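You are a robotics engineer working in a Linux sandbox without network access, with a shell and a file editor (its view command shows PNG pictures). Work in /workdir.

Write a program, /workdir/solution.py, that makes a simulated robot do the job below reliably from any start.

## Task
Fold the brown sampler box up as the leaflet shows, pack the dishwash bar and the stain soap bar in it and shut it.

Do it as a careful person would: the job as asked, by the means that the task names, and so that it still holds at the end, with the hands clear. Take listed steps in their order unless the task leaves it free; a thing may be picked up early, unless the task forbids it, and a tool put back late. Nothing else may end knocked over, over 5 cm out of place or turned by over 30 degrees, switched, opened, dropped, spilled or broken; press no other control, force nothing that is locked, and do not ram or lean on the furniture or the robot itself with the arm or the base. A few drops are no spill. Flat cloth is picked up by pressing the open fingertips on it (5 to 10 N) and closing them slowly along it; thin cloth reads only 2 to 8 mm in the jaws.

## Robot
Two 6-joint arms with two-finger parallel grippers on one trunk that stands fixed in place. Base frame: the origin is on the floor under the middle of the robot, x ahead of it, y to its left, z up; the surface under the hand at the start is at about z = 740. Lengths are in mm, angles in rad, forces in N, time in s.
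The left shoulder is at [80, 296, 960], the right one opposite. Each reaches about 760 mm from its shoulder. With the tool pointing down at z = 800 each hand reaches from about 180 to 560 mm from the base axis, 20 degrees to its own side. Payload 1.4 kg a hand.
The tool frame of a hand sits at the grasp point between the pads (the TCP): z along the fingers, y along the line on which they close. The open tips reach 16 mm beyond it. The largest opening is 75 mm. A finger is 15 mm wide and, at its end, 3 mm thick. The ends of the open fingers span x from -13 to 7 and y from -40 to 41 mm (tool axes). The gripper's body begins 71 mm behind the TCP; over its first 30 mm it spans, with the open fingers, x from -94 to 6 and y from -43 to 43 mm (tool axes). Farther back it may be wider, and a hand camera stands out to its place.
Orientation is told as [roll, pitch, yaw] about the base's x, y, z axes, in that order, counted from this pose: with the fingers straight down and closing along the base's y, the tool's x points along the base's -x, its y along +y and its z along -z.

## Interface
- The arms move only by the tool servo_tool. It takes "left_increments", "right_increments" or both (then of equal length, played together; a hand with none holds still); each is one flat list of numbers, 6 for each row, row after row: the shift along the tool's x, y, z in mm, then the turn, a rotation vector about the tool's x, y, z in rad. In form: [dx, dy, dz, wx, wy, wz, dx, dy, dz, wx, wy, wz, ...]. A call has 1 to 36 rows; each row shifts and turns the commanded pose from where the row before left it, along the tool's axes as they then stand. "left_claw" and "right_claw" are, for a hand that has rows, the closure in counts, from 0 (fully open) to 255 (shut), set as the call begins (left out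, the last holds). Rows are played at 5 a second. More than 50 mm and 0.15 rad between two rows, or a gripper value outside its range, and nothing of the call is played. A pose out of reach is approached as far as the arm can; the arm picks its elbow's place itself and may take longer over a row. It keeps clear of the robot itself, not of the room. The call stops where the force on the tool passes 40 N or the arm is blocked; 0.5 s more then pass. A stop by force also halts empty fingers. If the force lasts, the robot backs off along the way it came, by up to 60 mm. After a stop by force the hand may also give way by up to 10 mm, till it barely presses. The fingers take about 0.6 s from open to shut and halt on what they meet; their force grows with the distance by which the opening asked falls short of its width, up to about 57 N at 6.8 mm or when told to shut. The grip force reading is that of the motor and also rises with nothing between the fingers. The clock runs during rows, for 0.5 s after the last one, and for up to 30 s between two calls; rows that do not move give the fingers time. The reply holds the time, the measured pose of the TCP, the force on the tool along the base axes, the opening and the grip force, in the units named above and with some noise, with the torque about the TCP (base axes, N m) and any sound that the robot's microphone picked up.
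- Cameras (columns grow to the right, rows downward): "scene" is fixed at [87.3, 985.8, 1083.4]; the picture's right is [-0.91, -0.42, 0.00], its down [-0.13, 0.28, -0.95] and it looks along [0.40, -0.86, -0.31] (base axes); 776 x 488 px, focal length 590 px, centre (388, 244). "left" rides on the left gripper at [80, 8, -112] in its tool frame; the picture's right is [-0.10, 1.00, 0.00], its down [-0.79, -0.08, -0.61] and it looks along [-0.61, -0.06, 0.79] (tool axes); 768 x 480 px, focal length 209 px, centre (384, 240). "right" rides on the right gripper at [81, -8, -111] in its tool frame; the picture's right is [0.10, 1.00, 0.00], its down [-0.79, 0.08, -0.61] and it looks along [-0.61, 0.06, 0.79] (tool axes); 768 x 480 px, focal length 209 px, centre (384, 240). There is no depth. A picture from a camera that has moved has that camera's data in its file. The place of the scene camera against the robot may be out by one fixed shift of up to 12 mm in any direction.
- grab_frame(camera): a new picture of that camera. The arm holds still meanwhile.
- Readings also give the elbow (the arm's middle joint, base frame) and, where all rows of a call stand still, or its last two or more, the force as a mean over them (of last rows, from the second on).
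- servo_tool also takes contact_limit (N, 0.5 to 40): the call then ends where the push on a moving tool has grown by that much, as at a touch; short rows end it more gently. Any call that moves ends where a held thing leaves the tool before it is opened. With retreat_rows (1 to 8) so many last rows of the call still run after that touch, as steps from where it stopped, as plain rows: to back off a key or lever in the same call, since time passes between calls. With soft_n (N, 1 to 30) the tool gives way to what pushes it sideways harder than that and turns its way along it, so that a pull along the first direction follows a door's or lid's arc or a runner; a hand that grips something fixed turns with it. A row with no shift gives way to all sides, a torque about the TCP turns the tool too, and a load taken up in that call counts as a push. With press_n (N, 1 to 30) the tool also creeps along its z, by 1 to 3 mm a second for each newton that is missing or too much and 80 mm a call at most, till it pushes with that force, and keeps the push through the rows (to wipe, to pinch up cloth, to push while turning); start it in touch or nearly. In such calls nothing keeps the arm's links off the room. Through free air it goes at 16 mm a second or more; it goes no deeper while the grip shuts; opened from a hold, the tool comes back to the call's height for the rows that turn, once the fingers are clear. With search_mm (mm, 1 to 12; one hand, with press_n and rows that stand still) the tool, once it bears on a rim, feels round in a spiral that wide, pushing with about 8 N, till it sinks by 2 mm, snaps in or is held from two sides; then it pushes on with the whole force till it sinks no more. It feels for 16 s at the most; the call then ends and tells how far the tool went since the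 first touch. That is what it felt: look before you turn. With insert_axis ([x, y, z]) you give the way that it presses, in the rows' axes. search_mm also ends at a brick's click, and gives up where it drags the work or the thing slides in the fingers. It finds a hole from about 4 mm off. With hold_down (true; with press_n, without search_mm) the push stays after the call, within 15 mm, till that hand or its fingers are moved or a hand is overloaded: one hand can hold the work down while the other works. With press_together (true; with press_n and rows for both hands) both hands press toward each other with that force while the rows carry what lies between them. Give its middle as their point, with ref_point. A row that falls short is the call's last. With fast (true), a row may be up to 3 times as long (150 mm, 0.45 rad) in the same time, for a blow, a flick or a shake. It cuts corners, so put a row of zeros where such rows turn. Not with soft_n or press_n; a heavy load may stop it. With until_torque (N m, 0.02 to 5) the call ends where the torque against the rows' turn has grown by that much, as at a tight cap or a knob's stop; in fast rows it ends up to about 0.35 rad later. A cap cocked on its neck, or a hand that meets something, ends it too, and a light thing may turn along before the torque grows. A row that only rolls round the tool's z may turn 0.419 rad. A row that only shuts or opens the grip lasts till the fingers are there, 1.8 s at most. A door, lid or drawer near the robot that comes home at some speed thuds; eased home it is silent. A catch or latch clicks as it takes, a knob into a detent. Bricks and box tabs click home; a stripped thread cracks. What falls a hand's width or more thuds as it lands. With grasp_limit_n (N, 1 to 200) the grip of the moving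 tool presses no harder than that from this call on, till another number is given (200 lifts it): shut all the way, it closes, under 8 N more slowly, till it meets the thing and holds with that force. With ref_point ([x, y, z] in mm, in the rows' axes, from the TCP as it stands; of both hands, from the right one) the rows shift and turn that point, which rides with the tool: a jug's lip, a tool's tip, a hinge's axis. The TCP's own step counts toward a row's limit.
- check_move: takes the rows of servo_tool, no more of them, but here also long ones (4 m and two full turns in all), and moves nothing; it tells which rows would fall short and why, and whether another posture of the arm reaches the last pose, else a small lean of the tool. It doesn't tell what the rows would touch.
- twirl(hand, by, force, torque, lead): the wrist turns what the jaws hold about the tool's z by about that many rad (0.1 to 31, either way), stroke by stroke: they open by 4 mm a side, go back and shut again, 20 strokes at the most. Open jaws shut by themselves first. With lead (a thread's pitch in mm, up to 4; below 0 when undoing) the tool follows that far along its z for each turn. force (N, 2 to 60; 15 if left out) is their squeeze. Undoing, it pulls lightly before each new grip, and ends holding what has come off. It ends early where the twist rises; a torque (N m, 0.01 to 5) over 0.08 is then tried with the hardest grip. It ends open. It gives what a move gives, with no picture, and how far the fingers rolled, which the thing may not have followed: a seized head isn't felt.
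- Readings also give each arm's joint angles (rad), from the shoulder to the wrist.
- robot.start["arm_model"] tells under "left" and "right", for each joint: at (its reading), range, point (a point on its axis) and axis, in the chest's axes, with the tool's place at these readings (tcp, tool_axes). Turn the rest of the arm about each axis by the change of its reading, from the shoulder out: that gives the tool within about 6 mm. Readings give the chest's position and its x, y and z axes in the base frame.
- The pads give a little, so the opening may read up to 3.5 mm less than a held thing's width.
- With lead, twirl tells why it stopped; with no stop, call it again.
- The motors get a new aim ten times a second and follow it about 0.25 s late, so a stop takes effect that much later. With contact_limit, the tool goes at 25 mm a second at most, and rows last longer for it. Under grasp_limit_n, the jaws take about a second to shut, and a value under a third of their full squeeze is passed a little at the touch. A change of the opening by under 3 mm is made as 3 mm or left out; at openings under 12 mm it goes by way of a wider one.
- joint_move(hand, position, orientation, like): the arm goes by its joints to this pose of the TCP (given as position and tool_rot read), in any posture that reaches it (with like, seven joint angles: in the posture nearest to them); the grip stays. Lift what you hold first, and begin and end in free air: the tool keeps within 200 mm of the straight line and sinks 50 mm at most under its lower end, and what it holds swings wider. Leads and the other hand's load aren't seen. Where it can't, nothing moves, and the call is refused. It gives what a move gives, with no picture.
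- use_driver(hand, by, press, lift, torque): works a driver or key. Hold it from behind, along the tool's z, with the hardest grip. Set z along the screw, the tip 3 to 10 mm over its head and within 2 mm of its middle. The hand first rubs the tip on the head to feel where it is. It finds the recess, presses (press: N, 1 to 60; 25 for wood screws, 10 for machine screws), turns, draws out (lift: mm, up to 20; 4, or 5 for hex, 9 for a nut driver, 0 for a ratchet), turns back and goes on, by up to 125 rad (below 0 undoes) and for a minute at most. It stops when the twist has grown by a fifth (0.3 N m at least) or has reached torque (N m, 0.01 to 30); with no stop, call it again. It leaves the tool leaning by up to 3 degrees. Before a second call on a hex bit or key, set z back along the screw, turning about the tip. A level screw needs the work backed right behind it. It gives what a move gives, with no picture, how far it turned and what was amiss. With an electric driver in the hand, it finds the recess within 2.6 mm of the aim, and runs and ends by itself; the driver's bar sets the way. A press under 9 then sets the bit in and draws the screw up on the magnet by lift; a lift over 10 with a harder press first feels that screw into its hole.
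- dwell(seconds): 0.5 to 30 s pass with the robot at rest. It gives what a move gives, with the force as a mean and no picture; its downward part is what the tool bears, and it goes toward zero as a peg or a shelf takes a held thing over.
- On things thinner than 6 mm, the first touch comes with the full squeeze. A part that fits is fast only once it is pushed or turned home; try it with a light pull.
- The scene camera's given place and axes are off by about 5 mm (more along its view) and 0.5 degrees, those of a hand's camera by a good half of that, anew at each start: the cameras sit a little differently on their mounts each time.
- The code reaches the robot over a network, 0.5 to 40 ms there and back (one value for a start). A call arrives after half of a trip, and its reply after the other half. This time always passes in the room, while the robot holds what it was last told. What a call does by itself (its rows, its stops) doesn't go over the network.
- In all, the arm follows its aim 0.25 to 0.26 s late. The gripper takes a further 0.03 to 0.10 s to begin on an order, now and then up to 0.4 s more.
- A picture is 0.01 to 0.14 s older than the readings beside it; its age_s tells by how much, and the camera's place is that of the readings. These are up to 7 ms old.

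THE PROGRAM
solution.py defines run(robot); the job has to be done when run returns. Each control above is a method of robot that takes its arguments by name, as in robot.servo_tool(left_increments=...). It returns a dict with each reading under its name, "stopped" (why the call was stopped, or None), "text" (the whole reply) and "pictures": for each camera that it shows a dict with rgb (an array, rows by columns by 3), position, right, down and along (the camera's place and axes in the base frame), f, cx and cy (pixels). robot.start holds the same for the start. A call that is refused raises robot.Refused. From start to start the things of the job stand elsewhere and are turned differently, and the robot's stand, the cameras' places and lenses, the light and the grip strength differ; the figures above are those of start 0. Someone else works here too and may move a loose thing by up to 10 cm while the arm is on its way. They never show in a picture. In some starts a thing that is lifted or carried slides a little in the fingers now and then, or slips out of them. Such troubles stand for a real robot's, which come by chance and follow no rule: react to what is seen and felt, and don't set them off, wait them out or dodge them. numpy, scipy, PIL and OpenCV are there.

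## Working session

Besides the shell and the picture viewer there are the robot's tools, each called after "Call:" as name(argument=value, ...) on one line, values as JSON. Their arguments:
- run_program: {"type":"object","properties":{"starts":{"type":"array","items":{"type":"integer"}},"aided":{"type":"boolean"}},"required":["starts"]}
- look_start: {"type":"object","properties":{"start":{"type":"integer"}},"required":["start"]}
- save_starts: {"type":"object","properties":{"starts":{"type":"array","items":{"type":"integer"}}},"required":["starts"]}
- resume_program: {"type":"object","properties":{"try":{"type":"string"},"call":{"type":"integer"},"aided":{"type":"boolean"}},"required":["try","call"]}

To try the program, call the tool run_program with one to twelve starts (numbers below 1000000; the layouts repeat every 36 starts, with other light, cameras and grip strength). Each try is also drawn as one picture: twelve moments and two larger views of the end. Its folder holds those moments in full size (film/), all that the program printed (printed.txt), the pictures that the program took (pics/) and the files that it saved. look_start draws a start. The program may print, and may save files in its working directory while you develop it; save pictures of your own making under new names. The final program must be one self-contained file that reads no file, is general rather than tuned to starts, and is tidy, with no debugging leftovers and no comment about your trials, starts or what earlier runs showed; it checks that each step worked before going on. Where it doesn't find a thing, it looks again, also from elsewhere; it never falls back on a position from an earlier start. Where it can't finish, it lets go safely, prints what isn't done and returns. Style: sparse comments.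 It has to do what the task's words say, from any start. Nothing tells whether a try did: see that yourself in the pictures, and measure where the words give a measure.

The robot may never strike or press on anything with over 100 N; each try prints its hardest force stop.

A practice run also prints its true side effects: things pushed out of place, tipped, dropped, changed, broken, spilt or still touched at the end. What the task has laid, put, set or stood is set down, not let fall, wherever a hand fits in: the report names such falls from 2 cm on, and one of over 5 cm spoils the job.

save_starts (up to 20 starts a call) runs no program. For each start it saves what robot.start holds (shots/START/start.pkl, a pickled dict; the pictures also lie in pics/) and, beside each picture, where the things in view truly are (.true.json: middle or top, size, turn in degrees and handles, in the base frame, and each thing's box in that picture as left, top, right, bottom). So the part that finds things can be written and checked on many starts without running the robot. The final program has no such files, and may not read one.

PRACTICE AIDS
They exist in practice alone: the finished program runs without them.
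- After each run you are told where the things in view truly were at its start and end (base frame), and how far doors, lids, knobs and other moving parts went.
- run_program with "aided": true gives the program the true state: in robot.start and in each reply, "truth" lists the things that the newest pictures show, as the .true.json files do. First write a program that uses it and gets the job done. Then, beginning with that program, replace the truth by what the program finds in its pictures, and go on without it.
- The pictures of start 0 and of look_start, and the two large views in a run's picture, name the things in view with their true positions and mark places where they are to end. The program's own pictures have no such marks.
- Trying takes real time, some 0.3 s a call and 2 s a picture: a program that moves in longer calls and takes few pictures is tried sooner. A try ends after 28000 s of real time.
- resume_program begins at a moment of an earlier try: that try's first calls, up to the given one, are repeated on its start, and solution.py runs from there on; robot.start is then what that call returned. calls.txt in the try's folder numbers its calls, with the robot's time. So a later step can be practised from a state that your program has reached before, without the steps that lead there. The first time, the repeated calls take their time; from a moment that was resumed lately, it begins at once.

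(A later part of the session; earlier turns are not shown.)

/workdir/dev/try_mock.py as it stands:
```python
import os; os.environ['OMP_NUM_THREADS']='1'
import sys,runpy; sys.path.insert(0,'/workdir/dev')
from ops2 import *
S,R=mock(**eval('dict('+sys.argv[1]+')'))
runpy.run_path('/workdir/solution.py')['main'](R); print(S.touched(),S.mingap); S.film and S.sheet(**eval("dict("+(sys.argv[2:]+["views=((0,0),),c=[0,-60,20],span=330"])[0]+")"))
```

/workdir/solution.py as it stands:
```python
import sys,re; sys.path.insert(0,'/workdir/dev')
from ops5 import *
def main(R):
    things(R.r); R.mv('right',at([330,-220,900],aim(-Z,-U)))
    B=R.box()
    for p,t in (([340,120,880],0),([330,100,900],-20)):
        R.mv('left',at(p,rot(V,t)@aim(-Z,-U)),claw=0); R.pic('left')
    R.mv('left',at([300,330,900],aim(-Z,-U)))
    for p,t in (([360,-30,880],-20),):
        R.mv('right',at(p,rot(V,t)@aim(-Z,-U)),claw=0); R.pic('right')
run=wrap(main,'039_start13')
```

```bash
cd /workdir; cat dev/ops5.py; cat dev/m.sh dev/last.sh
```

```text
from ops4 import *
def backup(R,G,B,p=20,s=175):
    h='left'; P=lambda b,s=s:pusher(B,b,0,s,np.interp(b,[40,90],[42,32]))
    R.mv(h,[B@at([0,330,130],aim(-Z,-U),tip()),P(5,222)],claw=255,grip=200); shot(R)
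    R.mv('right',B@about([0,-83,-2],U,p)@G); R.rep('pitched','right'); shot(R)
    R.mv(h,[P(10),P(22)]); R.mv('right',B@G,F=[0,0,-5]); shot(R)
    R.mv(h,[P(b) for b in np.linspace(28,95,9)],hold=3); R.rep('back',h); shot(R)
    R.mv(h,[P(b) for b in np.linspace(85,15,7)]+[P(15,222),B@at([0,365,130],aim(-Z,-U),tip())]); R.rep('rest',h); shot(R)
def over(R,h,f,sg,B,bs,x=None):
    T=f.tool(B,sg,f.L-69 if x is None else x,12,0,75,False); q=app(np.linalg.inv(B)@T,tip()); c=np.array([0,81.5,1.5])
    R.mv(h,[pose(T[:3,3]+B[:3,:3]@(app(about(c,U,b),q)-q),T[:3,:3]) for b in bs],claw=0,grip=200)
def flatten(R,h,f,sg,B,xi=-62,N=8,dwell=5):
    def P(t,r,dz=0):
        dx=r*np.cos(rad(t))+1.5*np.sin(rad(t))-xi; z=r*np.sin(rad(t))-1.5*np.cos(rad(t))-1.5; w=np.hypot(dx,z)
        return f.tool(B,sg,xi,3+dz,np.degrees(np.arctan2(z,dx)),w,False),w
    T,w=P(85,32); s=-np.sign(T[:3,1]@B[:3,:3]@f.out)
    R.mv(h,P(85,32,8)[0],claw=counts(w),n=3); R.settle(h,1); R.mv(h,T,F=-Z*N,p=tip(s,w),n=2); R.rep('pinned',h); shot(R)
    for t,r in ((105,36),(125,38),(143,40),(160,42),(177,42)):
        T,w=P(t,r); R.mv(h,T,claw=counts(w),F=-Z*N,p=tip(s if t<170 else 0,w),n=2 if t<170 else 4); R.rep(f'f{t}',h)
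    shot(R); R.r=R.robot.dwell(seconds=dwell)
    for t,r in ((140,40),(100,36)):
        T,w=P(t,r); R.mv(h,T,claw=counts(w),F=-Z*3,p=tip(s,w),n=2)
    over(R,h,f,sg,B,(4,20,40),x=-55); R.rep('off',h); shot(R)
def wing(R,h,n,sg,k=8):
    f=FL[n]; over(R,h,f,sg,R.box(),(42,28,14))
    for i in range(4):
        if ang(R,n)>15: break
        pinch(R,h,f,sg)
    B,r=grab(R,h,f,sg,k=k); bend(R,h,f,sg,B,r,115); shot(R); flatten(R,h,f,sg,B)
def flap(R,h,a=135):
    f=FL['flap']; over(R,h,f,-1,R.box(),(40,28,14))
    for i in range(4):
        if ang(R,'flap')>15: break
        pinch(R,h,f,-1)
    B,r=grab(R,h,f,-1,k=15); bend(R,h,f,-1,B,r,a); R.robot.dwell(seconds=5); bend(R,h,f,-1,B,r,90); shot(R)
    P=lambda b,fl:B@at(lidpt(b,0,153.1)+r*np.array([0,np.cos(rad(b+fl)),np.sin(rad(b+fl))]),rot(U,b+fl-90)@aim(-Z,-U),tip())
    R.mv(h,[P(b,80-b/4) for b in np.linspace(5,30,4)]); release(R,h); R.rep('rest',h); shot(R)
def felt(R,h,f,B):
    """B shifted so that the hinge lies under the upright flap in the jaws"""
    T=np.linalg.inv(B)@R.true(h); p=app(T,tip()); p=p+T[:3,2]*(p[2]-1.5)/-T[2,2]
    return B@pose(f.out*((p-f.hinge)@f.out),np.eye(3))
def flatten(R,h,f,sg,B,xi=-63,N=8,dwell=6,r=38):
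    def P(t,dz=0):
        dx=r*np.cos(rad(t))+1.5*np.sin(rad(t))-xi; z=r*np.sin(rad(t))-1.5*np.cos(rad(t))-1.5; w=np.hypot(dx,z)
        return f.tool(B,sg,xi,3+dz,np.degrees(np.arctan2(z,dx)),w,False),w
    T,w=P(130,4); s=-np.sign(T[:3,1]@B[:3,:3]@f.out)
    R.mv(h,T,claw=counts(w),n=3); R.settle(h,1); R.rep('pinned',h); shot(R)
    for t in (145,161,178):
        T,w=P(t); R.mv(h,T,claw=counts(w),F=-Z*N-B[:3,:3]@f.out*3,p=tip(s if t<170 else -s,w),n=2 if t<170 else 4); R.rep(f'f{t}',h)
    shot(R); R.r=R.robot.dwell(seconds=dwell)
    for t in (145,110,80):
        T,w=P(t); R.mv(h,T,claw=counts(min(75,w)),F=-Z*3,p=tip(s,w),n=2)
    R.mv(h,up(T,50)); R.rep('off',h); shot(R)
def wing(R,h,n,sg,k=8,a=130):
    f=FL[n]
    for i in range(4):
        if ang(R,n)>15: break
        pinch(R,h,f,sg)
    B,r=grab(R,h,f,sg,k=k); bend(R,h,f,sg,B,r,90); R.settle(h,1); B=felt(R,h,f,B); print('felt',app(np.linalg.inv(R.box())@B,f.hinge)); R.here(h)
    bend(R,h,f,sg,B,r,a); shot(R); flatten(R,h,f,sg,B)
def flap(R,h,a=135,b1=60):
    f=FL['flap']
    for i in range(4):
        if ang(R,'flap')>15: break
        pinch(R,h,f,-1)
    B,r=grab(R,h,f,-1,k=15); bend(R,h,f,-1,B,r,a); R.robot.dwell(seconds=5); bend(R,h,f,-1,B,r,90); shot(R); release(R,h); R.rep('rest',h); shot(R)
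def shut(R,G,B,h='left',g='right',s=120,ug=-25,ul=30):
    P=lambda b,l,s,t:pusher(B,b,l,s,t,ul)
    R.mv(h,[B@at([ul,320,130],aim(-Z,-U),tip()),P(3,0,175,42)],claw=255,grip=200); shot(R)
    R.mv(g,B@about([0,-83,-2],U,14)@G); R.rep('pitched',g); shot(R)
    R.mv(h,[P(6,0,s+10,42),P(16,0,s+10,42)]); R.mv(g,B@G,F=[0,0,-5]); shot(R)
    R.mv(h,[P(b,0,s+5,np.interp(b,[40,90],[42,30])) for b in np.linspace(22,70,6)]); R.rep('b70',h); shot(R)
    letgo(R,g,d=40); R.mv(g,B@at([ug,-170,100],rot(U,35)@aim(-Z,-U),tip()))
    R.mv(h,[P(b,0,s+5,np.interp(b,[40,90],[42,30])) for b in (80,91)]); R.rep('back',h); shot(R)
    for ls in ((10,20,28),(36,44),(52,60)):
        R.mv(h,[P(91,l,np.interp(l,[0,60],[s+5,s-10]),np.interp(l,[0,60],[30,20])) for l in ls]); R.rep(f'lid{ls[-1]}',h); shot(R)
    B=R.box(); Q=lambda v,z:B@at([ug,v,z],rot(U,35)@aim(-Z,-U),tip()+[0,3*np.sign(aim(-Z,-U)[1,1]),0])
    R.mv(g,[Q(-125,70),Q(-100,68)],claw=255,grip=200); R.settle(g,1)
    R.mv(h,P(91,68,s-15,20)); R.settle(h,1); R.rep('lid68',h); shot(R)
    R.mv(g,Q(-69,72),step=8); R.rep('tuck',g); shot(R)
    R.mv(h,P(91,76,s-15,20),step=5); R.rep('lid76',h); shot(R)
    R.mv(g,[Q(-100,72),up(Q(-130,72),70)]); R.rep('away',g)
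    R.mv(h,[P(90,l,s-15,20) for l in (83,90)],F=[0,0,-8],hold=3); R.rep('shut',h); print(R.r['text'].split('heard')[1:]); shot(R)
    leave(R,h); R.r=R.robot.dwell(seconds=5); R.rep('end',h); print({n:round(ang(R,n)) for n in LONG}); shot(R)
def flap(R,h,a=135,b1=58):
    f=FL['flap']
    for i in range(4):
        if ang(R,'flap')>15: break
        pinch(R,h,f,-1)
    B,r=grab(R,h,f,-1,k=15); bend(R,h,f,-1,B,r,a); R.robot.dwell(seconds=8); bend(R,h,f,-1,B,r,90); shot(R); B=R.box(); r=app(np.linalg.inv(B)@R.true(h),tip())[2]-1.5
    P=lambda b,fl:B@at(lidpt(b,0,153.1)+r*np.array([0,np.cos(rad(b+fl)),np.sin(rad(b+fl))]),rot(U,b+fl-90)@aim(-Z,-U),tip())
    R.mv(h,[P(b,max(66,90-b/2)) for b in np.linspace(5,b1,6)],hold=5); R.rep('lifted',h); shot(R); R.mv(h,[P(b,85) for b in (40,28,18)]); release(R,h); R.rep('rest',h); shot(R)
def shut(R,h='left',g='right',s=120,ug=-25,ul=30):
    B=R.box(); P=lambda b,l,s,t:pusher(B,b,l,s,t,ul)
    R.mv(g,B@at([ug,-170,100],rot(U,35)@aim(-Z,-U),tip()),claw=255,grip=200)
    R.mv(h,[B@at([ul,350,130],aim(-Z,-U),tip()),P(4,0,200,45),P(5,0,s+20,45)],claw=255,grip=200); shot(R)
    R.mv(h,[P(b,0,s+5,np.interp(b,[40,90],[45,30])) for b in np.linspace(16,91,9)]); R.rep('back',h); shot(R)
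    for ls in ((10,20,28),(36,44),(52,60)):
        R.mv(h,[P(91,l,np.interp(l,[0,60],[s+5,s-10]),np.interp(l,[0,60],[30,20])) for l in ls]); R.rep(f'lid{ls[-1]}',h); shot(R)
    R.mark('60'); B=R.box(); Q=lambda v,z:B@at([ug,v,z],rot(U,35)@aim(-Z,-U),tip()+[0,3*np.sign(aim(-Z,-U)[1,1]),0])
    R.mv(g,[Q(-125,70),Q(-100,68)],claw=255,grip=200); R.settle(g,1)
    R.mv(h,P(91,68,s-15,20)); R.settle(h,1); R.rep('lid68',h); shot(R)
    R.mv(g,Q(-69,72),step=8); R.rep('tuck',g); shot(R)
    R.mv(h,P(91,76,s-15,20),step=5); R.rep('lid76',h); shot(R)
    R.mv(g,[Q(-100,72),up(Q(-130,72),70)]); R.rep('away',g)
    R.mv(h,[P(90,l,s-15,20) for l in (83,90)],F=[0,0,-8],hold=3); R.rep('shut',h); print(R.r['text'].split('heard')[1:]); shot(R)
    leave(R,h); R.r=R.robot.dwell(seconds=5); R.rep('end',h); print({n:round(ang(R,n)) for n in LONG}); shot(R)
FL['flap']=Flap('flap',(-38,292.6),V,50)
def flap(R,h,a=135,b1=60):
    f=FL['flap']
    for i in range(4):
        if ang(R,'flap')>15: break
        pinch(R,h,f,-1)
    B,r=grab(R,h,f,-1,k=15); bend(R,h,f,-1,B,r,90); R.settle(h,1); B=felt(R,h,f,B); R.here(h); r=app(np.linalg.inv(B)@R.true(h),tip())[2]-1.5
    bend(R,h,f,-1,B,r,a); R.robot.dwell(seconds=8); bend(R,h,f,-1,B,r,90); shot(R)
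    P=lambda b,fl:B@at(lidpt(b,0,153.1)+U*f.hinge[0]+r*np.array([0,np.cos(rad(b+fl)),np.sin(rad(b+fl))]),rot(U,b+fl-90)@aim(-Z,-U),tip())
    R.mv(h,[P(b,max(62,90-b/1.7)) for b in np.linspace(5,b1,6)],hold=15); R.rep('lifted',h); shot(R); R.mv(h,[P(b,85) for b in (40,28,18)]); release(R,h); R.rep('rest',h); shot(R)
def shut(R,h='left',g='right',s=125,ug=0,ul=0):
    B=R.box(); P=lambda b,l,s,t:pusher(B,b,l,s,t,ul)
    Q=lambda v,z:B@at([ug,v,z],rot(U,35)@aim(-Z,-U),tip()+[0,3*np.sign(aim(-Z,-U)[1,1]),0])
    R.mv(g,[Q(-125,100),Q(-95,40)],claw=255,grip=200); R.settle(g,1); R.mv(g,Q(-85,40),off=R.off[g]); R.rep('stop',g)
    R.mv(h,[B@at([ul,350,130],aim(-Z,-U),tip()),P(3,0,200,45),P(4,0,s+20,45)],claw=255,grip=200); shot(R)
    R.mv(h,[P(b,0,s+5,np.interp(b,[40,90],[45,30])) for b in np.linspace(16,91,9)]); R.rep('back',h); shot(R)
    for ls in ((10,20,28),(36,44),(52,60)):
        R.mv(h,[P(91,l,np.interp(l,[0,60],[s+5,s-10]),np.interp(l,[0,60],[30,20])) for l in ls]); R.rep(f'lid{ls[-1]}',h); shot(R)
    R.mark('60'); B=R.box()
    R.mv(g,[Q(-115,45),Q(-115,90),Q(-105,90)],claw=255,grip=200); R.settle(g,1)
    R.mv(h,P(91,67,s-15,20)); R.settle(h,1); R.rep('lid68',h); shot(R)
    R.mv(g,Q(-68,88),off=R.off[g],step=10); R.settle(g,1); R.rep('tuck',g); shot(R)
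    R.mv(h,P(91,76,s-15,20),step=5,off=R.off[h]); R.rep('lid76',h); shot(R)
    R.mv(g,[Q(-100,90),up(Q(-130,90),50)]); R.rep('away',g)
    R.mv(h,[P(90,l,s-15,20) for l in (83,90)],F=[0,0,-8],hold=3); R.rep('shut',h); print(R.r['text'].split('heard')[1:]); shot(R)
    leave(R,h); R.r=R.robot.dwell(seconds=5); R.rep('end',h); print({n:t['now'] for n,t in things(R.r).items() if 'now' in t}); shot(R)
def both(R,a,b,n=4):
    pa=R.plan(a[0],a[1],n=n,off=R.off[a[0]]); pb=R.plan(b[0],b[1],n=n,off=R.off[b[0]]); R.play({a[0]:pa,b[0]:pb})
def tuck(R,h='left',g='right',s=110,ug=0,ul=0):
    B=R.box(); P=lambda b,l,s,t:pusher(B,b,l,s,t,ul)
    Q=lambda v,z:B@at([ug,v,z],rot(U,35)@aim(-Z,-U),tip()+[0,3*np.sign(aim(-Z,-U)[1,1]),0])
    R.mv(g,[Q(-115,45),Q(-115,90),Q(-105,90)],claw=255,grip=200); R.settle(g,1)
    R.mv(h,P(91,66,s,20)); R.settle(h,1); R.rep('lid66',h); shot(R)
    R.mv(g,Q(-62,88),off=R.off[g],step=10); R.settle(g,1); R.rep('tuck',g); shot(R)
    both(R,(h,P(91,75,s,20)),(g,Q(-66,74))); R.rep('lid75',h); R.rep('lid75',g); shot(R)
    R.mv(g,[Q(-100,80),up(Q(-130,90),50)]); R.rep('away',g)
    for l in (82,86,90):
        R.mv(h,P(90,l,s,20),F=[0,0,-6],hold=1); R.rep('shut',h); print(R.r['text'].split('heard')[1:]); shot(R)
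    leave(R,h); R.r=R.robot.dwell(seconds=5); R.rep('end',h); print({n:t['now'] for n,t in things(R.r).items() if 'now' in t}); shot(R)
python3 /workdir/dev/try_mock.py "$@" | sed 's/ tip//; s/\.0,/,/g; s/\.0\]/]/g; s/  */ /g' | cut -c1-600
cat $(ls -d /workdir/runs/* | tail -${1:-1} | head -1)/out.txt | sed 's/ tip//; s/\.0,/,/g; s/\.0\]/]/g; s/  */ /g' | cut -c1-${2:-170}
```

```bash
cd /workdir; cat dev/mock.py; cat dev/try_mock.py; cat dev/lay.py; python3 dev/lay.py; ls runs; ls shots/13 shots/13/pics
```

```text
"""Offline stand-in for the robot and the box, to design motions."""
import sys; sys.path.insert(0,'/workdir/dev')
import mujoco as mj, pickle, numpy as np, cv2
from scipy.spatial import ConvexHull
from rob import Chain,pose,rpy,R0,H,read,se3,app,Rot,PANELS,sym,mirror,flip
START=pickle.load(open('/workdir/shots/13/start.pkl','rb'))
LONG=dict(sideR='right side',sideL='left side',bearR='right back ear',bearL='left back ear',fearR='right front ear',fearL='left front ear',front='front wall',top='wall top',inner='inner wall',back='back wall',lid='lid',wingR='right lid wing',wingL='left lid wing',flap='lid flap')
LEN=dict(side=156,bear=54,fear=54,fron=173,top=170,inne=170,back=173,lid=164,wing=144,flap=159)
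POLY={n:p[3] for n,p in PANELS.items()}
EAR=[(90,78.2),(142.8,78.2),(142.8,118),(134.5,138.5),(90,138.5)]
SIDE=[(86.5,-78.2),(143,-78.2),(143,78.2),(86.5,78.2)]
POLY.update(bearR=EAR,bearL=mirror(EAR),fearR=flip(EAR),fearL=flip(mirror(EAR)),inner=sym([(82,-202.5),(84.5,-146.4)]),sideR=[(86.5,-78.2),(145,-78.2),(145,78.2),(86.5,78.2)],flap=sym([(79.5,292.6),(66.7,342.8)]))
KP=np.array([280,280,280,17,15,15.]); KD=np.array([14,14,12,.9,.7,.6]); FR=np.array([.8,1.1,.9,.17,.14,.12])
def s_(a,k=1): return ' '.join(f'{x*k:.6g}' for x in np.ravel(a))
def rod(a,b,r):
    a=np.array(a,float); b=np.array(b,float); d=(b-a)/np.linalg.norm(b-a); e=np.cross(d,[.3,.5,.8]); e/=np.linalg.norm(e); f=np.cross(d,e)
    return [c+r*(np.cos(t)*e+np.sin(t)*f) for c in (a,b) for t in np.arange(10)*np.pi/5]
def blk(x,y,z): return [(a,b,c) for a in x for b in y for c in z]
class Sim:
    class Refused(Exception): pass
    def __init__(s,box=(400,100,0),sets={},bars=((325,-253,169),(450,-267,138)),seed=None,edge=215,mu=.7,k=.09,muc=.45,arms=None):
        rg=np.random.default_rng(seed or 0); nz=0 if seed is None else 1; s.rg=rg; s.nz=nz
        s.ch={h:Chain(START,h) for h in H}; s.mesh=[]; A=[]
        def G(V,name,col,ex=''):
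            V=np.array(V,float); s.mesh.append((V,ConvexHull(V),col,name)); A.append(f'<mesh name="{name}" vertex="{s_(V,1e-3)}"/>')
            return f'<geom name="{name}" type="mesh" mesh="{name}" {ex}/>'
        mu*=1+nz*rg.uniform(-.12,.12); k*=1+nz*rg.uniform(-.15,.15); W=''; act=''; eq=''
        s.mesh.append((np.array(blk((edge,900),(-600,900),(720,740)),float),ConvexHull(blk((edge,900),(-600,900),(720,740))),(150,180,165),None))
        W+=f'<geom name="table" type="box" pos="{(edge+1200)/2e3} 0 .69" size="{(1200-edge)/2e3} 1.5 .05" friction=".45" conaffinity="15" contype="0"/>'
        W+='<body name="plat">'+G(blk((-200,140),(-420,420),(820,850)),'platform',(70,70,80),'contype="0" conaffinity="4"')+'</body>'
        for ih,h in enumerate(H):
            c=s.ch[h]; ct=f'contype="{1+ih}" conaffinity="{2-ih+4}" friction="{mu}" density="500"'; col=((90,90,130),(130,90,90))[ih]
            off=nz*rg.normal(0,1,3)*[1.2,1.2,.8]; prev=-off; x=''
            for i in range(6):
                x+=f'<body name="{h}{i}" pos="{s_(c.pt[i]-prev,1e-3)}" gravcomp="1"><joint name="{h}{i}" axis="{s_(c.ax[i])}" armature="{.05 if i<3 else .004}" damping="{KD[i]}" frictionloss="{FR[i]*(1+nz*rg.uniform(-.25,.25))}" solreffriction=".004 1" solimpfriction=".999 .9999 .001"/>'
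                x+=G(rod([0,0,0],c.pt[i+1]-c.pt[i],(30,32,27,28,27)[i]),f'{h}_link{i}',col,ct if i>1 else 'contype="0" conaffinity="0" density="500"') if i<5 else '<inertial pos="0 0 0" mass=".05" diaginertia="1e-5 1e-5 1e-5"/>'
                prev=c.pt[i]; act+=f'<position name="{h}{i}" joint="{h}{i}" kp="{KP[i]}"/>'
            Rt=c.T0[:3,:3]@Rot.from_rotvec(nz*rg.normal(0,.008,3)).as_matrix()
            x+=f'<body name="{h}" pos="{s_(c.T0[:3,3]-prev,1e-3)}" quat="{s_(np.roll(Rot.from_matrix(Rt).as_quat(),1))}" gravcomp="1">'
            for a in np.eye(3): x+=f'<joint type="slide" axis="{s_(a)}" stiffness="7000" damping="120"/>'
            x+=G(blk((-88,0),(-48,48),(-81,-62)),h+'_plate',col,ct)+G(rod([-45,0,-80],[-45,0,-175],29),h+'_motor',col,ct)+G(blk((-16,98),(-12,12),(-132,-108)),h+'_cam',col,ct)
            for g,sg in (('p',1),('m',-1)):
                x+=f'<body name="{h}{g}" gravcomp="1"><joint name="{h}{g}" type="slide" axis="0 {sg} 0" armature=".5" damping="20" range="0 .0376" solreflimit=".004 1"/>'
                for j,lv in enumerate((((16,-8,3),(-32,-46,16.5)),((-32,-46,16.5),(-52,-82,22)),((-52,-94,23),(-60,-94,23)))):
                    x+=G([(a,sg*b,z) for z,x0,t in lv for a in (x0,7) for b in (0.02,t)],f'{h}_{g}{j}',tuple(np.array(col)*.75),ct)
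                x+='</body>'; act+=f'<motor name="{h}{g}" joint="{h}{g}"/>'
            eq+=f'<joint joint1="{h}p" joint2="{h}m" solref=".004 1" solimp=".99 .999 .001"/>'
            W+=x+'</body>'*7
        def panel(n):
            par,piv,ax,_=PANELS[n]; x=f'<body name="{n}">'
            if par is None: x=f'<body name="base" pos="{box[0]/1e3} {box[1]/1e3} .7415" euler="0 0 {np.radians(box[2])}"><freejoint name="base"/>'
            else: x+=f'<joint name="{n}" pos="{s_([*piv,0],1e-3)}" axis="{s_([*ax,0])}" armature="2e-5" damping=".002" frictionloss="{.11*k*LEN[n[:4]]/170}" solreffriction=".004 1" solimpfriction=".999 .9999 .001" stiffness=".5" range="-3 3.05" solreflimit=".004 1"/>'
            x+=G([(u,v,z) for u,v in POLY[n] for z in (-1.5,1.5)],n,(205,165,120),f'density="200" contype="4" conaffinity="7" friction="{muc}"')
            return x+''.join(panel(m) for m in PANELS if PANELS[m][0]==n)+'</body>'
        W+=panel('base')
        for i,b in enumerate(bars):
            W+=f'<body name="bar{i}" pos="{b[0]/1e3} {b[1]/1e3} .749" euler="0 0 {np.radians(b[2])}"><freejoint/>'+G(blk((-44,44),(-26,26),(-9,9)),f'bar{i}',((60,160,70),(60,110,200))[i],'density="1100" contype="4" conaffinity="7" friction=".45"')+'</body>'
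        s.m=m=mj.MjModel.from_xml_string(f'<mujoco><compiler angle="radian"/><option timestep=".002" integrator="implicitfast" cone="elliptic" impratio="20" iterations="40" noslip_iterations="2" tolerance="1e-6"/><default><geom solref=".005 1" solimp=".99 .998 .001"/></default><asset>{"".join(A)}</asset><worldbody>{W}</worldbody><equality>{eq}</equality><actuator>{act}</actuator><contact><exclude body1="front" body2="inner"/></contact></mujoco>')
        s.d=d=mj.MjData(m); ad=lambda n:m.joint(n).qposadr[0]
        s.qa={h:[ad(f'{h}{i}') for i in range(6)] for h in H}; s.ga={h:ad(h+'p') for h in H}; s.ca={h:m.actuator(h+'0').id for h in H}
        s.locked=sets.get('top',0)==90; s.at=np.radians([90,90]); s.ha=np.array([ad(n) for n in LONG]); s.set=np.radians([sets.get(n,0.) for n in LONG]); d.qpos[s.ha]=s.set; s.hj=[m.joint(n).id for n in LONG]; s.My=k*np.array([LEN[n[:4]] for n in LONG])/170; s.kap=np.full(len(LONG),.53); s.hi=np.where(s.set>.03,s.set/.555+.1,0); s.lo=np.where(s.set<-.03,s.set/.555-.1,0); s.crease()
        s.qc={h:s.ch[h].at.copy() for h in H}
        for h,T in (arms or {}).items(): s.qc[h]=s.ch[h].ik(T,s.qc[h],n=200)[0]
        for h in H: d.qpos[s.qa[h]]=s.qc[h]-s.ch[h].at; d.qpos[[ad(h+'p'),ad(h+'m')]]=.0375
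        s.cmd={h:s.ch[h].fk(s.qc[h]) for h in H}; s.w={h:75. for h in H}; s.wt=dict(s.w); s.lim={h:57. for h in H}; s.gf={h:0 for h in H}
        s.film=[]; s.hits={}; s.rec=None; s.t_rec=0; s.sound=None
        s.run(.2); s.start=s.reply(None); s.start.update({k:START[k] for k in ('arm_model','chest position','chest axes')})
    def crease(s):
        th=s.d.qpos[s.ha]; y=np.radians(10); new=th>s.hi+.002
        s.kap=np.where(new,np.maximum(.48,s.kap-(th-s.hi)*.3),np.where(th>s.hi-.1,s.kap+(.58-s.kap)*.001,s.kap)); s.hi=np.maximum(s.hi,th); s.lo=np.minimum(s.lo,th)
        rest=np.where(s.hi>-s.lo,s.kap*np.maximum(s.hi-y,0),.55*np.minimum(s.lo+y,0)); s.m.qpos_spring[s.ha]=rest
        s.m.jnt_stiffness[s.hj]=s.My/np.maximum(y,np.maximum(s.hi,-s.lo)-abs(rest))
        if s.locked: s.m.qpos_spring[s.ha[6]]=np.pi/2; s.m.qpos_spring[s.ha[7:9]]=s.at; s.m.jnt_stiffness[s.hj[6:9]]=40; s.m.dof_armature[s.m.jnt_dofadr[s.hj[6:9]]]=1e-3; s.m.dof_damping[s.m.jnt_dofadr[s.hj[6:9]]]=.3
        elif abs(np.degrees(th[6])-90)<7 and np.degrees(th[6:9].sum())>265: s.locked=True; s.sound='click'; s.at=np.radians([90,90])
    def q(s,h): return s.d.qpos[s.qa[h]]+s.ch[h].at
    def wrench(s,h):
        J=s.ch[h].fk(s.q(h),True)[1].copy(); J[:3]/=1000
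        v=s.d.qvel[s.m.joint(h+'0').dofadr[0]+np.arange(6)]
        return -np.linalg.solve(J@J.T+1e-5*np.eye(6),J@(KP*(s.qc[h]-s.q(h))-KD*v))
    def run(s,T,to=None):
        d=s.d; n=max(1,round(T/.02)); q0=dict(s.qc)
        for i in range(n):
            for h in H:
                if to and h in to: s.qc[h]=q0[h]+(to[h]-q0[h])*(i+1)/n
                d.ctrl[s.ca[h]:s.ca[h]+6]=s.qc[h]-s.ch[h].at
            for j in range(5):
                for h in H:
                    w=d.qpos[s.ga[h]]*2e3; sp=.5 if s.lim[h]>56 else .3
                    s.w[h]=np.clip(s.w[h]+np.clip((s.wt[h] or -7)-s.w[h],-sp,sp),w-s.lim[h]/8.4,w+6.8)
                    s.gf[h]=8.4*(w-s.w[h]); d.ctrl[s.ca[h]+6:s.ca[h]+8]=-s.gf[h]
                mj.mj_step(s.m,d,2)
                s.crease()
            if i%3==0:
                f=np.zeros(6)
                for k in range(d.ncon):
                    a,b=sorted(s.m.geom(int(g)).name for g in d.contact.geom[k])
                    if '_' in a+b and a[:6]!=b[:6]:
                        mj.mj_contactForce(s.m,d,k,f); s.hits[a,b]=max(s.hits.get((a,b),0),f[0])
            if s.rec and d.time>=s.t_rec: s.snap(f'{d.time:.1f}'); s.t_rec=d.time+s.rec
    def touched(s,thr=.5):
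        t=' '.join(f"{a.replace('left_','L').replace('right_','R')}/{b.replace('left_','L').replace('right_','R')}:{f:.0f}" for (a,b),f in s.hits.items() if f>thr); s.hits={}; return t
    def gap(s):
        g={h:[i for i in range(s.m.ngeom) if s.m.geom(i).name.startswith(h+'_')] for h in H}
        return min(mj.mj_geomDistance(s.m,s.d,a,b,.08,None) for a in g['left'] for b in g['right'])*1e3
    def body(s,n): b=s.d.body(n); return pose(b.xpos*1e3,b.xmat.reshape(3,3))
    def angles(s): return dict(zip(LONG,np.degrees(s.d.qpos[s.ha])))
    def reply(s,stop,text=''):
        r=dict(stopped=stop,text=text,time_s=s.d.time,pictures={},sound=s.sound); s.sound=None
        for h in H:
            T=s.ch[h].fk(s.q(h)); w=s.wrench(h)
            r.update({h+'_position':list(T[:3,3]),h+'_tool_rot':list(Rot.from_matrix(T[:3,:3]@R0).as_euler('xyz')),h+'_force':list(w[:3]),h+'_torque':list(w[3:]),h+'_gripper_width':round(s.d.qpos[s.ga[h]]*2e3,1),h+'_grip_force':max(0,s.gf[h]),h+'_joint angles':list(np.insert(s.q(h),2,0))})
        B=s.body('base'); r['truth']=[dict(name='brown sampler box',centre=B[:3,3].round().tolist(),yaw=round(float(np.degrees(np.arctan2(B[1,0],B[0,0]))),1),tilt=round(np.degrees(np.arccos(min(1,B[2,2])))))]+[dict(name='brown sampler box '+LONG[n],now=a) for n,a in s.angles().items()]
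        for i,n in enumerate(('dishwash bar','stain soap bar')):
            B=s.body(f'bar{i}'); r['truth'].append(dict(name=n,centre=B[:3,3].round().tolist(),yaw=round(float(np.degrees(np.arctan2(B[1,0],B[0,0]))),1),tilt=round(np.degrees(np.arccos(min(1,B[2,2]))))))
        return r
    def servo_tool(s,**k):
        rw={h:np.reshape(k[h+'_increments'],(-1,6)) for h in H if h+'_increments' in k}; stop=None; text=''
        for h in rw:
            assert len(rw[h])<=36 and np.linalg.norm(rw[h][:,:3],axis=1).max()<=50 and np.linalg.norm(rw[h][:,3:],axis=1).max()<=.15
            if h+'_claw' in k: s.wt[h]=75*(1-k[h+'_claw']/255)
            if 'grasp_limit_n' in k: s.lim[h]=min(57,k['grasp_limit_n'])
        for i in range(len(rw[h])):
            to={}
            for h in rw:
                s.cmd[h]=s.cmd[h]@se3(rw[h][i]); to[h],e=s.ch[h].ik(s.cmd[h],s.qc[h])
                if e>2: text=f'{h} short by {e:.0f} {to[h].round(2)}'
            s.run(.2,to)
            if any(np.linalg.norm(s.wrench(h)[:3])>40 for h in rw):
                stop='force limit'
                for h in H: s.qc[h]=s.q(h); s.cmd[h]=s.ch[h].fk(s.qc[h])
            if stop or text: break
        s.run(.3); s.mingap=min(getattr(s,'mingap',99),s.gap())
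        if text:
            for h in rw: s.cmd[h]=s.ch[h].fk(s.q(h))
        return s.reply(stop,text)
    def dwell(s,seconds): s.run(min(seconds,.5)); return s.reply(None)
    def grab_frame(s,camera): r=s.reply(None); r['pictures']={camera:None}; return r
    def snap(s,tag=''): s.film.append((tag,s.d.xpos.copy(),s.d.xmat.copy()))
    def draw(s,fr,az,el,c,span,n):
        tag,xp,xm=fr; a,e=np.radians([az,el]); f=-np.array([np.cos(a)*np.cos(e),np.sin(a)*np.cos(e),np.sin(e)]); r=np.array([-np.sin(a),np.cos(a),0]); M=np.array([r,np.cross(f,r),f])
        hh=int(n*.8); im=np.full((hh,n,3),245,'u1'); zb=np.full((hh,n),1e9); idb=np.zeros((hh,n),int); k=0
        for V,hull,col,name in s.mesh:
            R=np.eye(3); t=0
            if name: b=s.m.geom(name).bodyid[0]; R=xm[b].reshape(3,3); t=xp[b]*1e3
            P=(V@R.T+t-c)@M.T*(n/span)+[n/2,hh*.68,0]; N=hull.equations[:,:3]@R.T@M.T; k+=1
            for tri,nn in zip(hull.simplices,N):
                if nn[2]>-1e-3: continue
                p=P[tri]; x0,y0=np.clip(p[:,:2].min(0).astype(int),0,[n,hh]); x1,y1=np.clip(p[:,:2].max(0).astype(int)+2,0,[n,hh])
                if x1<=x0 or y1<=y0: continue
                mk=np.zeros((y1-y0,x1-x0),'u1'); cv2.fillConvexPoly(mk,((p[:,:2]-[x0,y0])*16).astype('i4'),1,shift=4)
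                Y,X=np.mgrid[y0:y1,x0:x1]; z=np.clip(p[0,2]-((X-p[0,0])*nn[0]+(Y-p[0,1])*nn[1])/nn[2],p[:,2].min(),p[:,2].max()); mk=(mk>0)&(z<zb[y0:y1,x0:x1])
                zb[y0:y1,x0:x1][mk]=z[mk]; idb[y0:y1,x0:x1][mk]=k; im[y0:y1,x0:x1][mk]=np.clip(np.array(col)*(.8+.4*(nn@[-.4,-.7,-.5])),0,255)
        ed=(idb!=np.roll(idb,1,0))|(idb!=np.roll(idb,1,1)); im[ed]=im[ed]*.55; cv2.putText(im,tag,(3,13),0,.45,(200,0,0),1); return im
    def sheet(s,views=((0,25),),c=None,span=420,n=300,cols=4,pick=None,path='/workdir/dev/v.png'):
        fs=s.film if pick is None else [s.film[int(i)] for i in np.linspace(0,len(s.film)-1,pick)]; b=s.m.body('base').id
        ims=[s.draw(f,az,el,f[1][b]*1e3+(0 if c is None else np.array(c)@f[2][b].reshape(3,3).T),span,n) for f in fs for az,el in views]
        ims+=[ims[0]*0]*(-len(ims)%cols); cv2.imwrite(path,np.vstack([np.hstack(ims[i:i+cols]) for i in range(0,len(ims),cols)])[...,::-1])
import os; os.environ['OMP_NUM_THREADS']='1'
import sys,runpy; sys.path.insert(0,'/workdir/dev')
from ops2 import *
S,R=mock(**eval('dict('+sys.argv[1]+')'))
runpy.run_path('/workdir/solution.py')['main'](R); print(S.touched(),S.mingap); S.film and S.sheet(**eval("dict("+(sys.argv[2:]+["views=((0,0),),c=[0,-60,20],span=330"])[0]+")"))
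import json,sys,pickle; sys.path.insert(0,'/workdir/dev')
from rob import *
for n in range(36):
    th={}
    for c in ('scene','left','right'):
        for t in json.load(open(f'/workdir/shots/{n}/pics/000_{c}.true.json'))['things']: th[t['name']]=t
    f=lambda k:(f"{th[k]['centre'][0]:4.0f} {th[k]['centre'][1]:5.0f} {th[k]['yaw']:5.0f}" if k in th else '   -')
    s=pickle.load(open(f'/workdir/shots/{n}/start.pkl','rb'))
    print(f'{n:2d}',f('brown sampler box'),'|',f('dishwash bar'),'|',f('stain soap bar'),'|',np.round(s['pictures']['scene']['position']).astype(int),[k for k in th if 'sampler' not in k and 'bar' not in k])
L=pickle.load(open('/workdir/runs/011_start13/log.pkl','rb'))
for k,c,r in L[1:6]:
    if k=='move': print(c['left'][:3,3],r['left_position'],r['left_force'],r['time_s'])
 0  488   236    18 |  364  -214   -69 |  553  -215   106 | [  87  986 1083] []
 1  378   344     0 |  299  -233    21 |  479  -234  -166 | [ 179 1070 1273] []
 2  500   200   -23 |  493  -235   -10 |  634  -219   -55 | [  -1 1190 1396] []
 3  387   181    22 |  340  -275    78 |  466  -262   -20 | [  50  974 1047] []
 4  494   226   140 |  358  -318  -124 |  499  -303   -93 | [ 519  855 1231] []
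 5  489   118    41 |  348  -279  -180 |  540  -249   -45 | [ 514  927 1154] []
 6  468   211    -5 |  466  -197   -20 |  594  -228     8 | [-107  742 1315] []
 7  450   190   152 |  332  -189    -8 |  467  -188   -38 | [  -4 -873 1128] ['trial disinfectant bottle']
 8  465   196    10 |  355  -190   -93 |  505  -212   140 | [ 188  996 1171] []
 9  438    55    17 |  372  -289   108 |  485  -244   111 | [ 360 -948 1099] ['yellow t-shirt']
10  476   279   160 |  471  -206     6 |  620  -205    43 | [  26  825 1153] []
11  380   252  -178 |  330  -207   118 |  508  -198    39 | [ -34  835 1055] []
12  475   403   -12 |  358  -131   162 |  535  -122   120 | [ 249 1188 1093] []
13  452    91     4 |  325  -253   169 |  450  -267   138 | [  14  798 1122] []
14  479   -24   -20 |  386  -325    80 |  534  -369   174 | [ -136 -1048  1190] []
15  358   248   -20 |  321  -289   -87 |  417  -263     0 | [   1 1308 1293] ['box leaflet']
16  466    60    34 |  423  -315   -37 |  607  -315  -131 | [  98 -795 1101] []
17  405   -54     7 |  375  -379   129 |  530  -364   -17 | [ 264 -985 1105] []
18  456   145    -9 |  365  -337    43 |  510  -321    82 | [   31 -1296  1241] ['trial disinfectant bottle']
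19  527   232  -170 |  466  -248    38 |  618  -279   -18 | [ 398 1276 1334] []
20  457   128    41 |  356  -187  -161 |  497  -214   -48 | [ 166  912 1151] []
21  416   132     6 |  389  -262   141 |  535  -272    47 | [ -50  818 1086] []
22  478   284  -171 |  455  -285  -163 |  597  -274     5 | [ 102 1180 1392] []
23  390   134   -35 |  352  -268    16 |  469  -246    31 | [ 332  890 1239] []
24  461   190  -173 |  347  -257   -45 |  503  -266   109 | [ 362 -851 1066] []
25  410   338  -168 |  290  -161   107 |  415  -163  -130 | [ 411 -757 1114] []
26  472   278   -28 |  397  -185   -65 |  546  -237    43 | [ -98 1320 1127] ['trial disinfectant bottle']
27  398   155   -14 |  328  -309   -22 |  515  -315   112 | [ -255 -1550  1276] []
28  392   160   -26 |  308  -327   -80 |  451  -291    14 | [  54 -892 1055] []
29  403   181    10 |  337  -229   128 |  487  -201   -88 | [ 245  972 1141] ['trial disinfectant bottle']
30  446    84     7 |  375  -151   -36 |  582  -185     8 | [ 290  912 1094] ['trial disinfectant bottle']
31  473   203  -162 |  459  -229   -90 |  578  -282   -36 | [ 187 1213 1127] []
32  496   232    24 |  426  -181    43 |  617  -221  -100 | [ -40  891 1151] []
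33  332   156   180 |  245  -287    18 |  465  -335   164 | [ -14 1122 1157] []
34  373   263   -13 |  302  -188   135 |  472  -210    64 | [ 135  977 1296] ['trial disinfectant bottle']
35  483   277  -151 |  362  -193   -86 |  608  -176   162 | [-175  674 1213] []
[447.  163.3 766.1] [445.1, 165.9, 768.3] [-0.7, 0.2, 2.2] 3.0
[446.9 163.2 752. ] [446.1, 165.1, 758.5] [-2.1, 1.7, 11.8] 4.1
[371.6 221.2 752.2] [396.9, 210.4, 757.4] [5.9, -7.1, 17.2] 6.2
[372.  221.9 836.7] [375.9, 218.5, 832.1] [0.7, 0.6, -2.1] 7.3
003_start0
004_start13
005_start13
006_start13
007_start13
008_start13
009_start13
010_start13
011_start13
012_start13
013_start13
014_start13
015_start13
016_start13
017_start13
018_start13
019_start13
020_start13
021_start13
022_start13
023_start13
024_start13
025_start13
026_start13
027_start13
028_start13
029_start13
030_start13
031_start13
032_start13
033_start13
034_start13
035_start13
036_start13
037_start13
038_start13
039_start13
040_start13
041_start13
shots/13:
pics
start.pkl

shots/13/pics:
000_left.json
000_left.png
000_left.true.json
000_right.json
000_right.png
000_right.true.json
000_scene.json
000_scene.png
000_scene.true.json
```

View /workdir/dev/leaf.png

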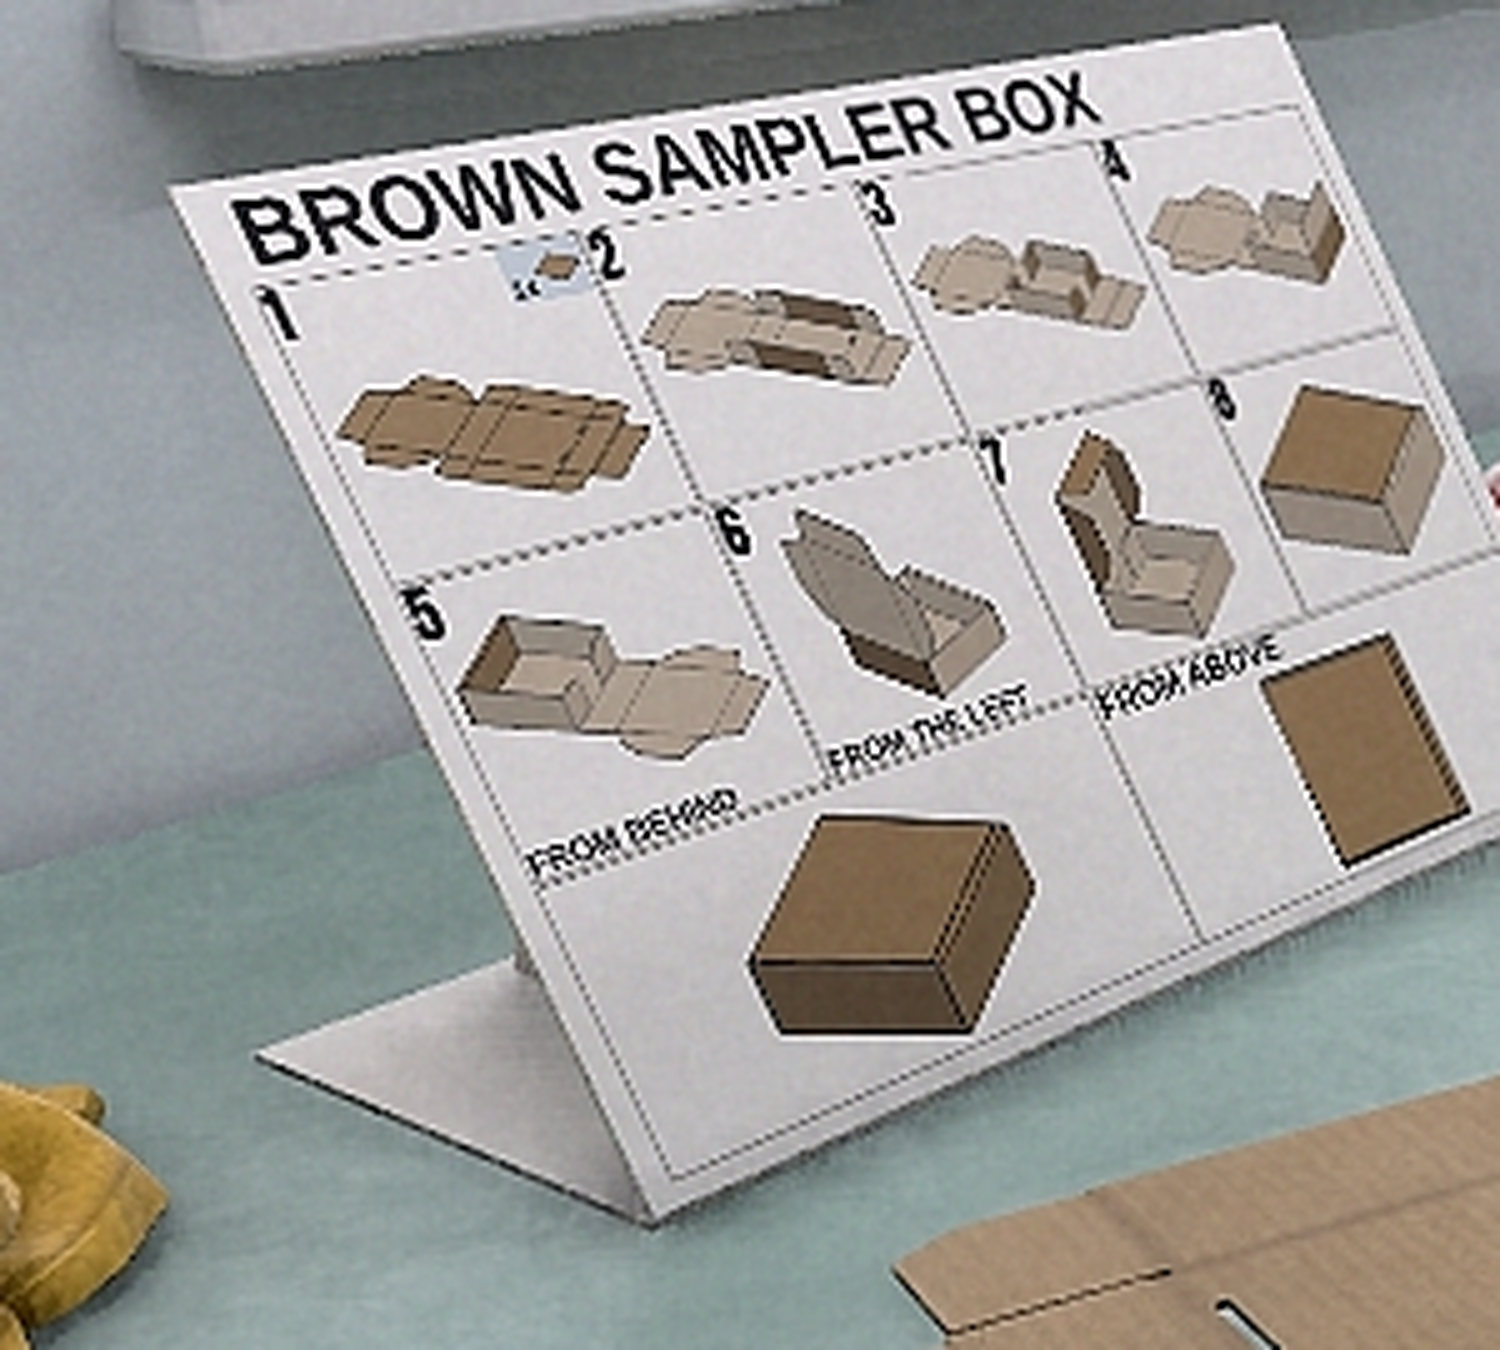

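```bash
cd /workdir; ls runs/041_start13/pics runs/020_start13/pics; python3 -c "
import cv2,numpy as np
f=['runs/041_start13/pics/426_left.png','runs/041_start13/pics/431_right.png','runs/020_start13/pics/072_left.png','shots/33/pics/000_left.png']
im=[cv2.imread(x) for x in f]
cv2.imwrite('dev/v.png',np.vstack([np.hstack(im[:2]),np.hstack(im[2:])]))"; cat shots/13/pics/000_left.true.json | head -c 2500; cat runs/041_start13/pics/426_left.json
```

```text
runs/020_start13/pics:
000_left.json
000_left.png
000_right.json
000_right.png
000_scene.json
000_scene.png
072_left.json
072_left.png
073_scene.json
073_scene.png
115_left.json
115_left.png
116_scene.json
116_scene.png

runs/041_start13/pics:
426_left.json
426_left.png
428_left.json
428_left.png
431_right.json
431_right.png
{"time_s": 0.0, "things": [{"name": "brown sampler box", "centre": [452.0, 91.0, 741.0], "size": [173.0, 163.0, 3.0], "yaw": 4.0, "tilt": 0, "foot_top_z": [740.0, 743.0], "box": [160, 184, 283, 260]}, {"name": "dishwash bar", "centre": [325.0, -253.0, 749.0], "size": [88.0, 52.0, 18.0], "yaw": 169.0, "tilt": 0, "foot_top_z": [740.0, 758.0], "box": [0, 165, 36, 205]}, {"name": "brown sampler box inside", "top": [452.0, 93.0, 743.0], "size": [146.0, 126.0], "yaw": 4.0}, {"name": "stain soap bar", "centre": [450.0, -267.0, 749.0], "size": [88.0, 52.0, 18.0], "yaw": 138.0, "tilt": 0, "foot_top_z": [740.0, 758.0], "box": [30, 213, 80, 256]}, {"name": "brown sampler box left lid wing", "centre": [331.0, 302.0, 741.0], "handles": [[311.0, 314.0, 741.0]], "moves": "turns", "axis": [-0.08, 1.0, 0.0], "pivot": [354.0, 300.0, 741.0], "now": 0.0, "shut_open": [90.0, 0.0], "box": [277, 145, 354, 183]}, {"name": "brown sampler box inner wall", "centre": [466.0, -84.0, 741.0], "handles": [[468.0, -104.0, 741.0]],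 "moves": "turns", "axis": [-1.0, -0.08, 0.0], "pivot": [464.0, -55.0, 741.0], "now": 0.0, "shut_open": [90.0, 0.0], "box": [104, 200, 192, 263]}, {"name": "brown sampler box left front ear", "centre": [346.0, -25.0, 741.0], "handles": [[359.0, -47.0, 741.0]], "moves": "turns", "axis": [-1.0, -0.08, 0.0], "pivot": [342.0, 4.0, 741.0], "now": -0.0, "shut_open": [90.0, 0.0], "box": [109, 165, 160, 197]}, {"name": "brown sampler box lid flap", "centre": [428.0, 407.0, 741.0], "handles": [[426.0, 424.0, 741.0]], "moves": "turns", "axis": [1.0, 0.08, 0.0], "pivot": [430.0, 383.0, 741.0], "now": 0.0, "shut_open": [90.0, 0.0], "box": [358, 175, 393, 241]}, {"name": "brown sampler box wall top", "centre": [463.0, -52.0, 741.0], "moves": "turns", "axis": [-1.0, -0.08, 0.0], "pivot": [463.0, -48.0, 741.0], "now": -0.0, "shut_open": [90.0, 0.0], "box": [130, 199, 193, 261]}, {"name": "brown sampler box lid", "centre": [436.0, 307.0, 741.0], "moves": "turns", "axis": [1.0, 0.08, 0.0], "pivot": [441.0, 230.0, 741.0], "now": 0.0, "shut_open": [90.0, 0.0], "box": [275, 172, 372, 246]}, {"name": "brown sampler box front wall", "centre": [461.0, -20.0, 741.0], "moves": "turns", "axis": [-1.0, -0.08, 0.0], "pivot": [459.0, 10.0, 741.0], "now": -0.0, "shut_open": [90.0, 0.0], "box": [131, 194, 218, 263]}, {"name": "brown sampler box left back ear", "centre": [329.0, 189.0, 741.0], "handles": [[338.0, 213.0, 741.0]], "moves": "turns", "axis": [1.0, 0.08, 0.0], "pivot": [330.0, 160.0{"position": [269.6, 136.2, 1014.8], "right": [0.1547, 0.9878, 0.021], "down": [0.8043, -0.1382, 0.5779], "along": [0.5737, -0.0726, -0.8159], "f": 208.6, "cx": 384.0, "cy": 240.0, "age_s": 0.081}
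```

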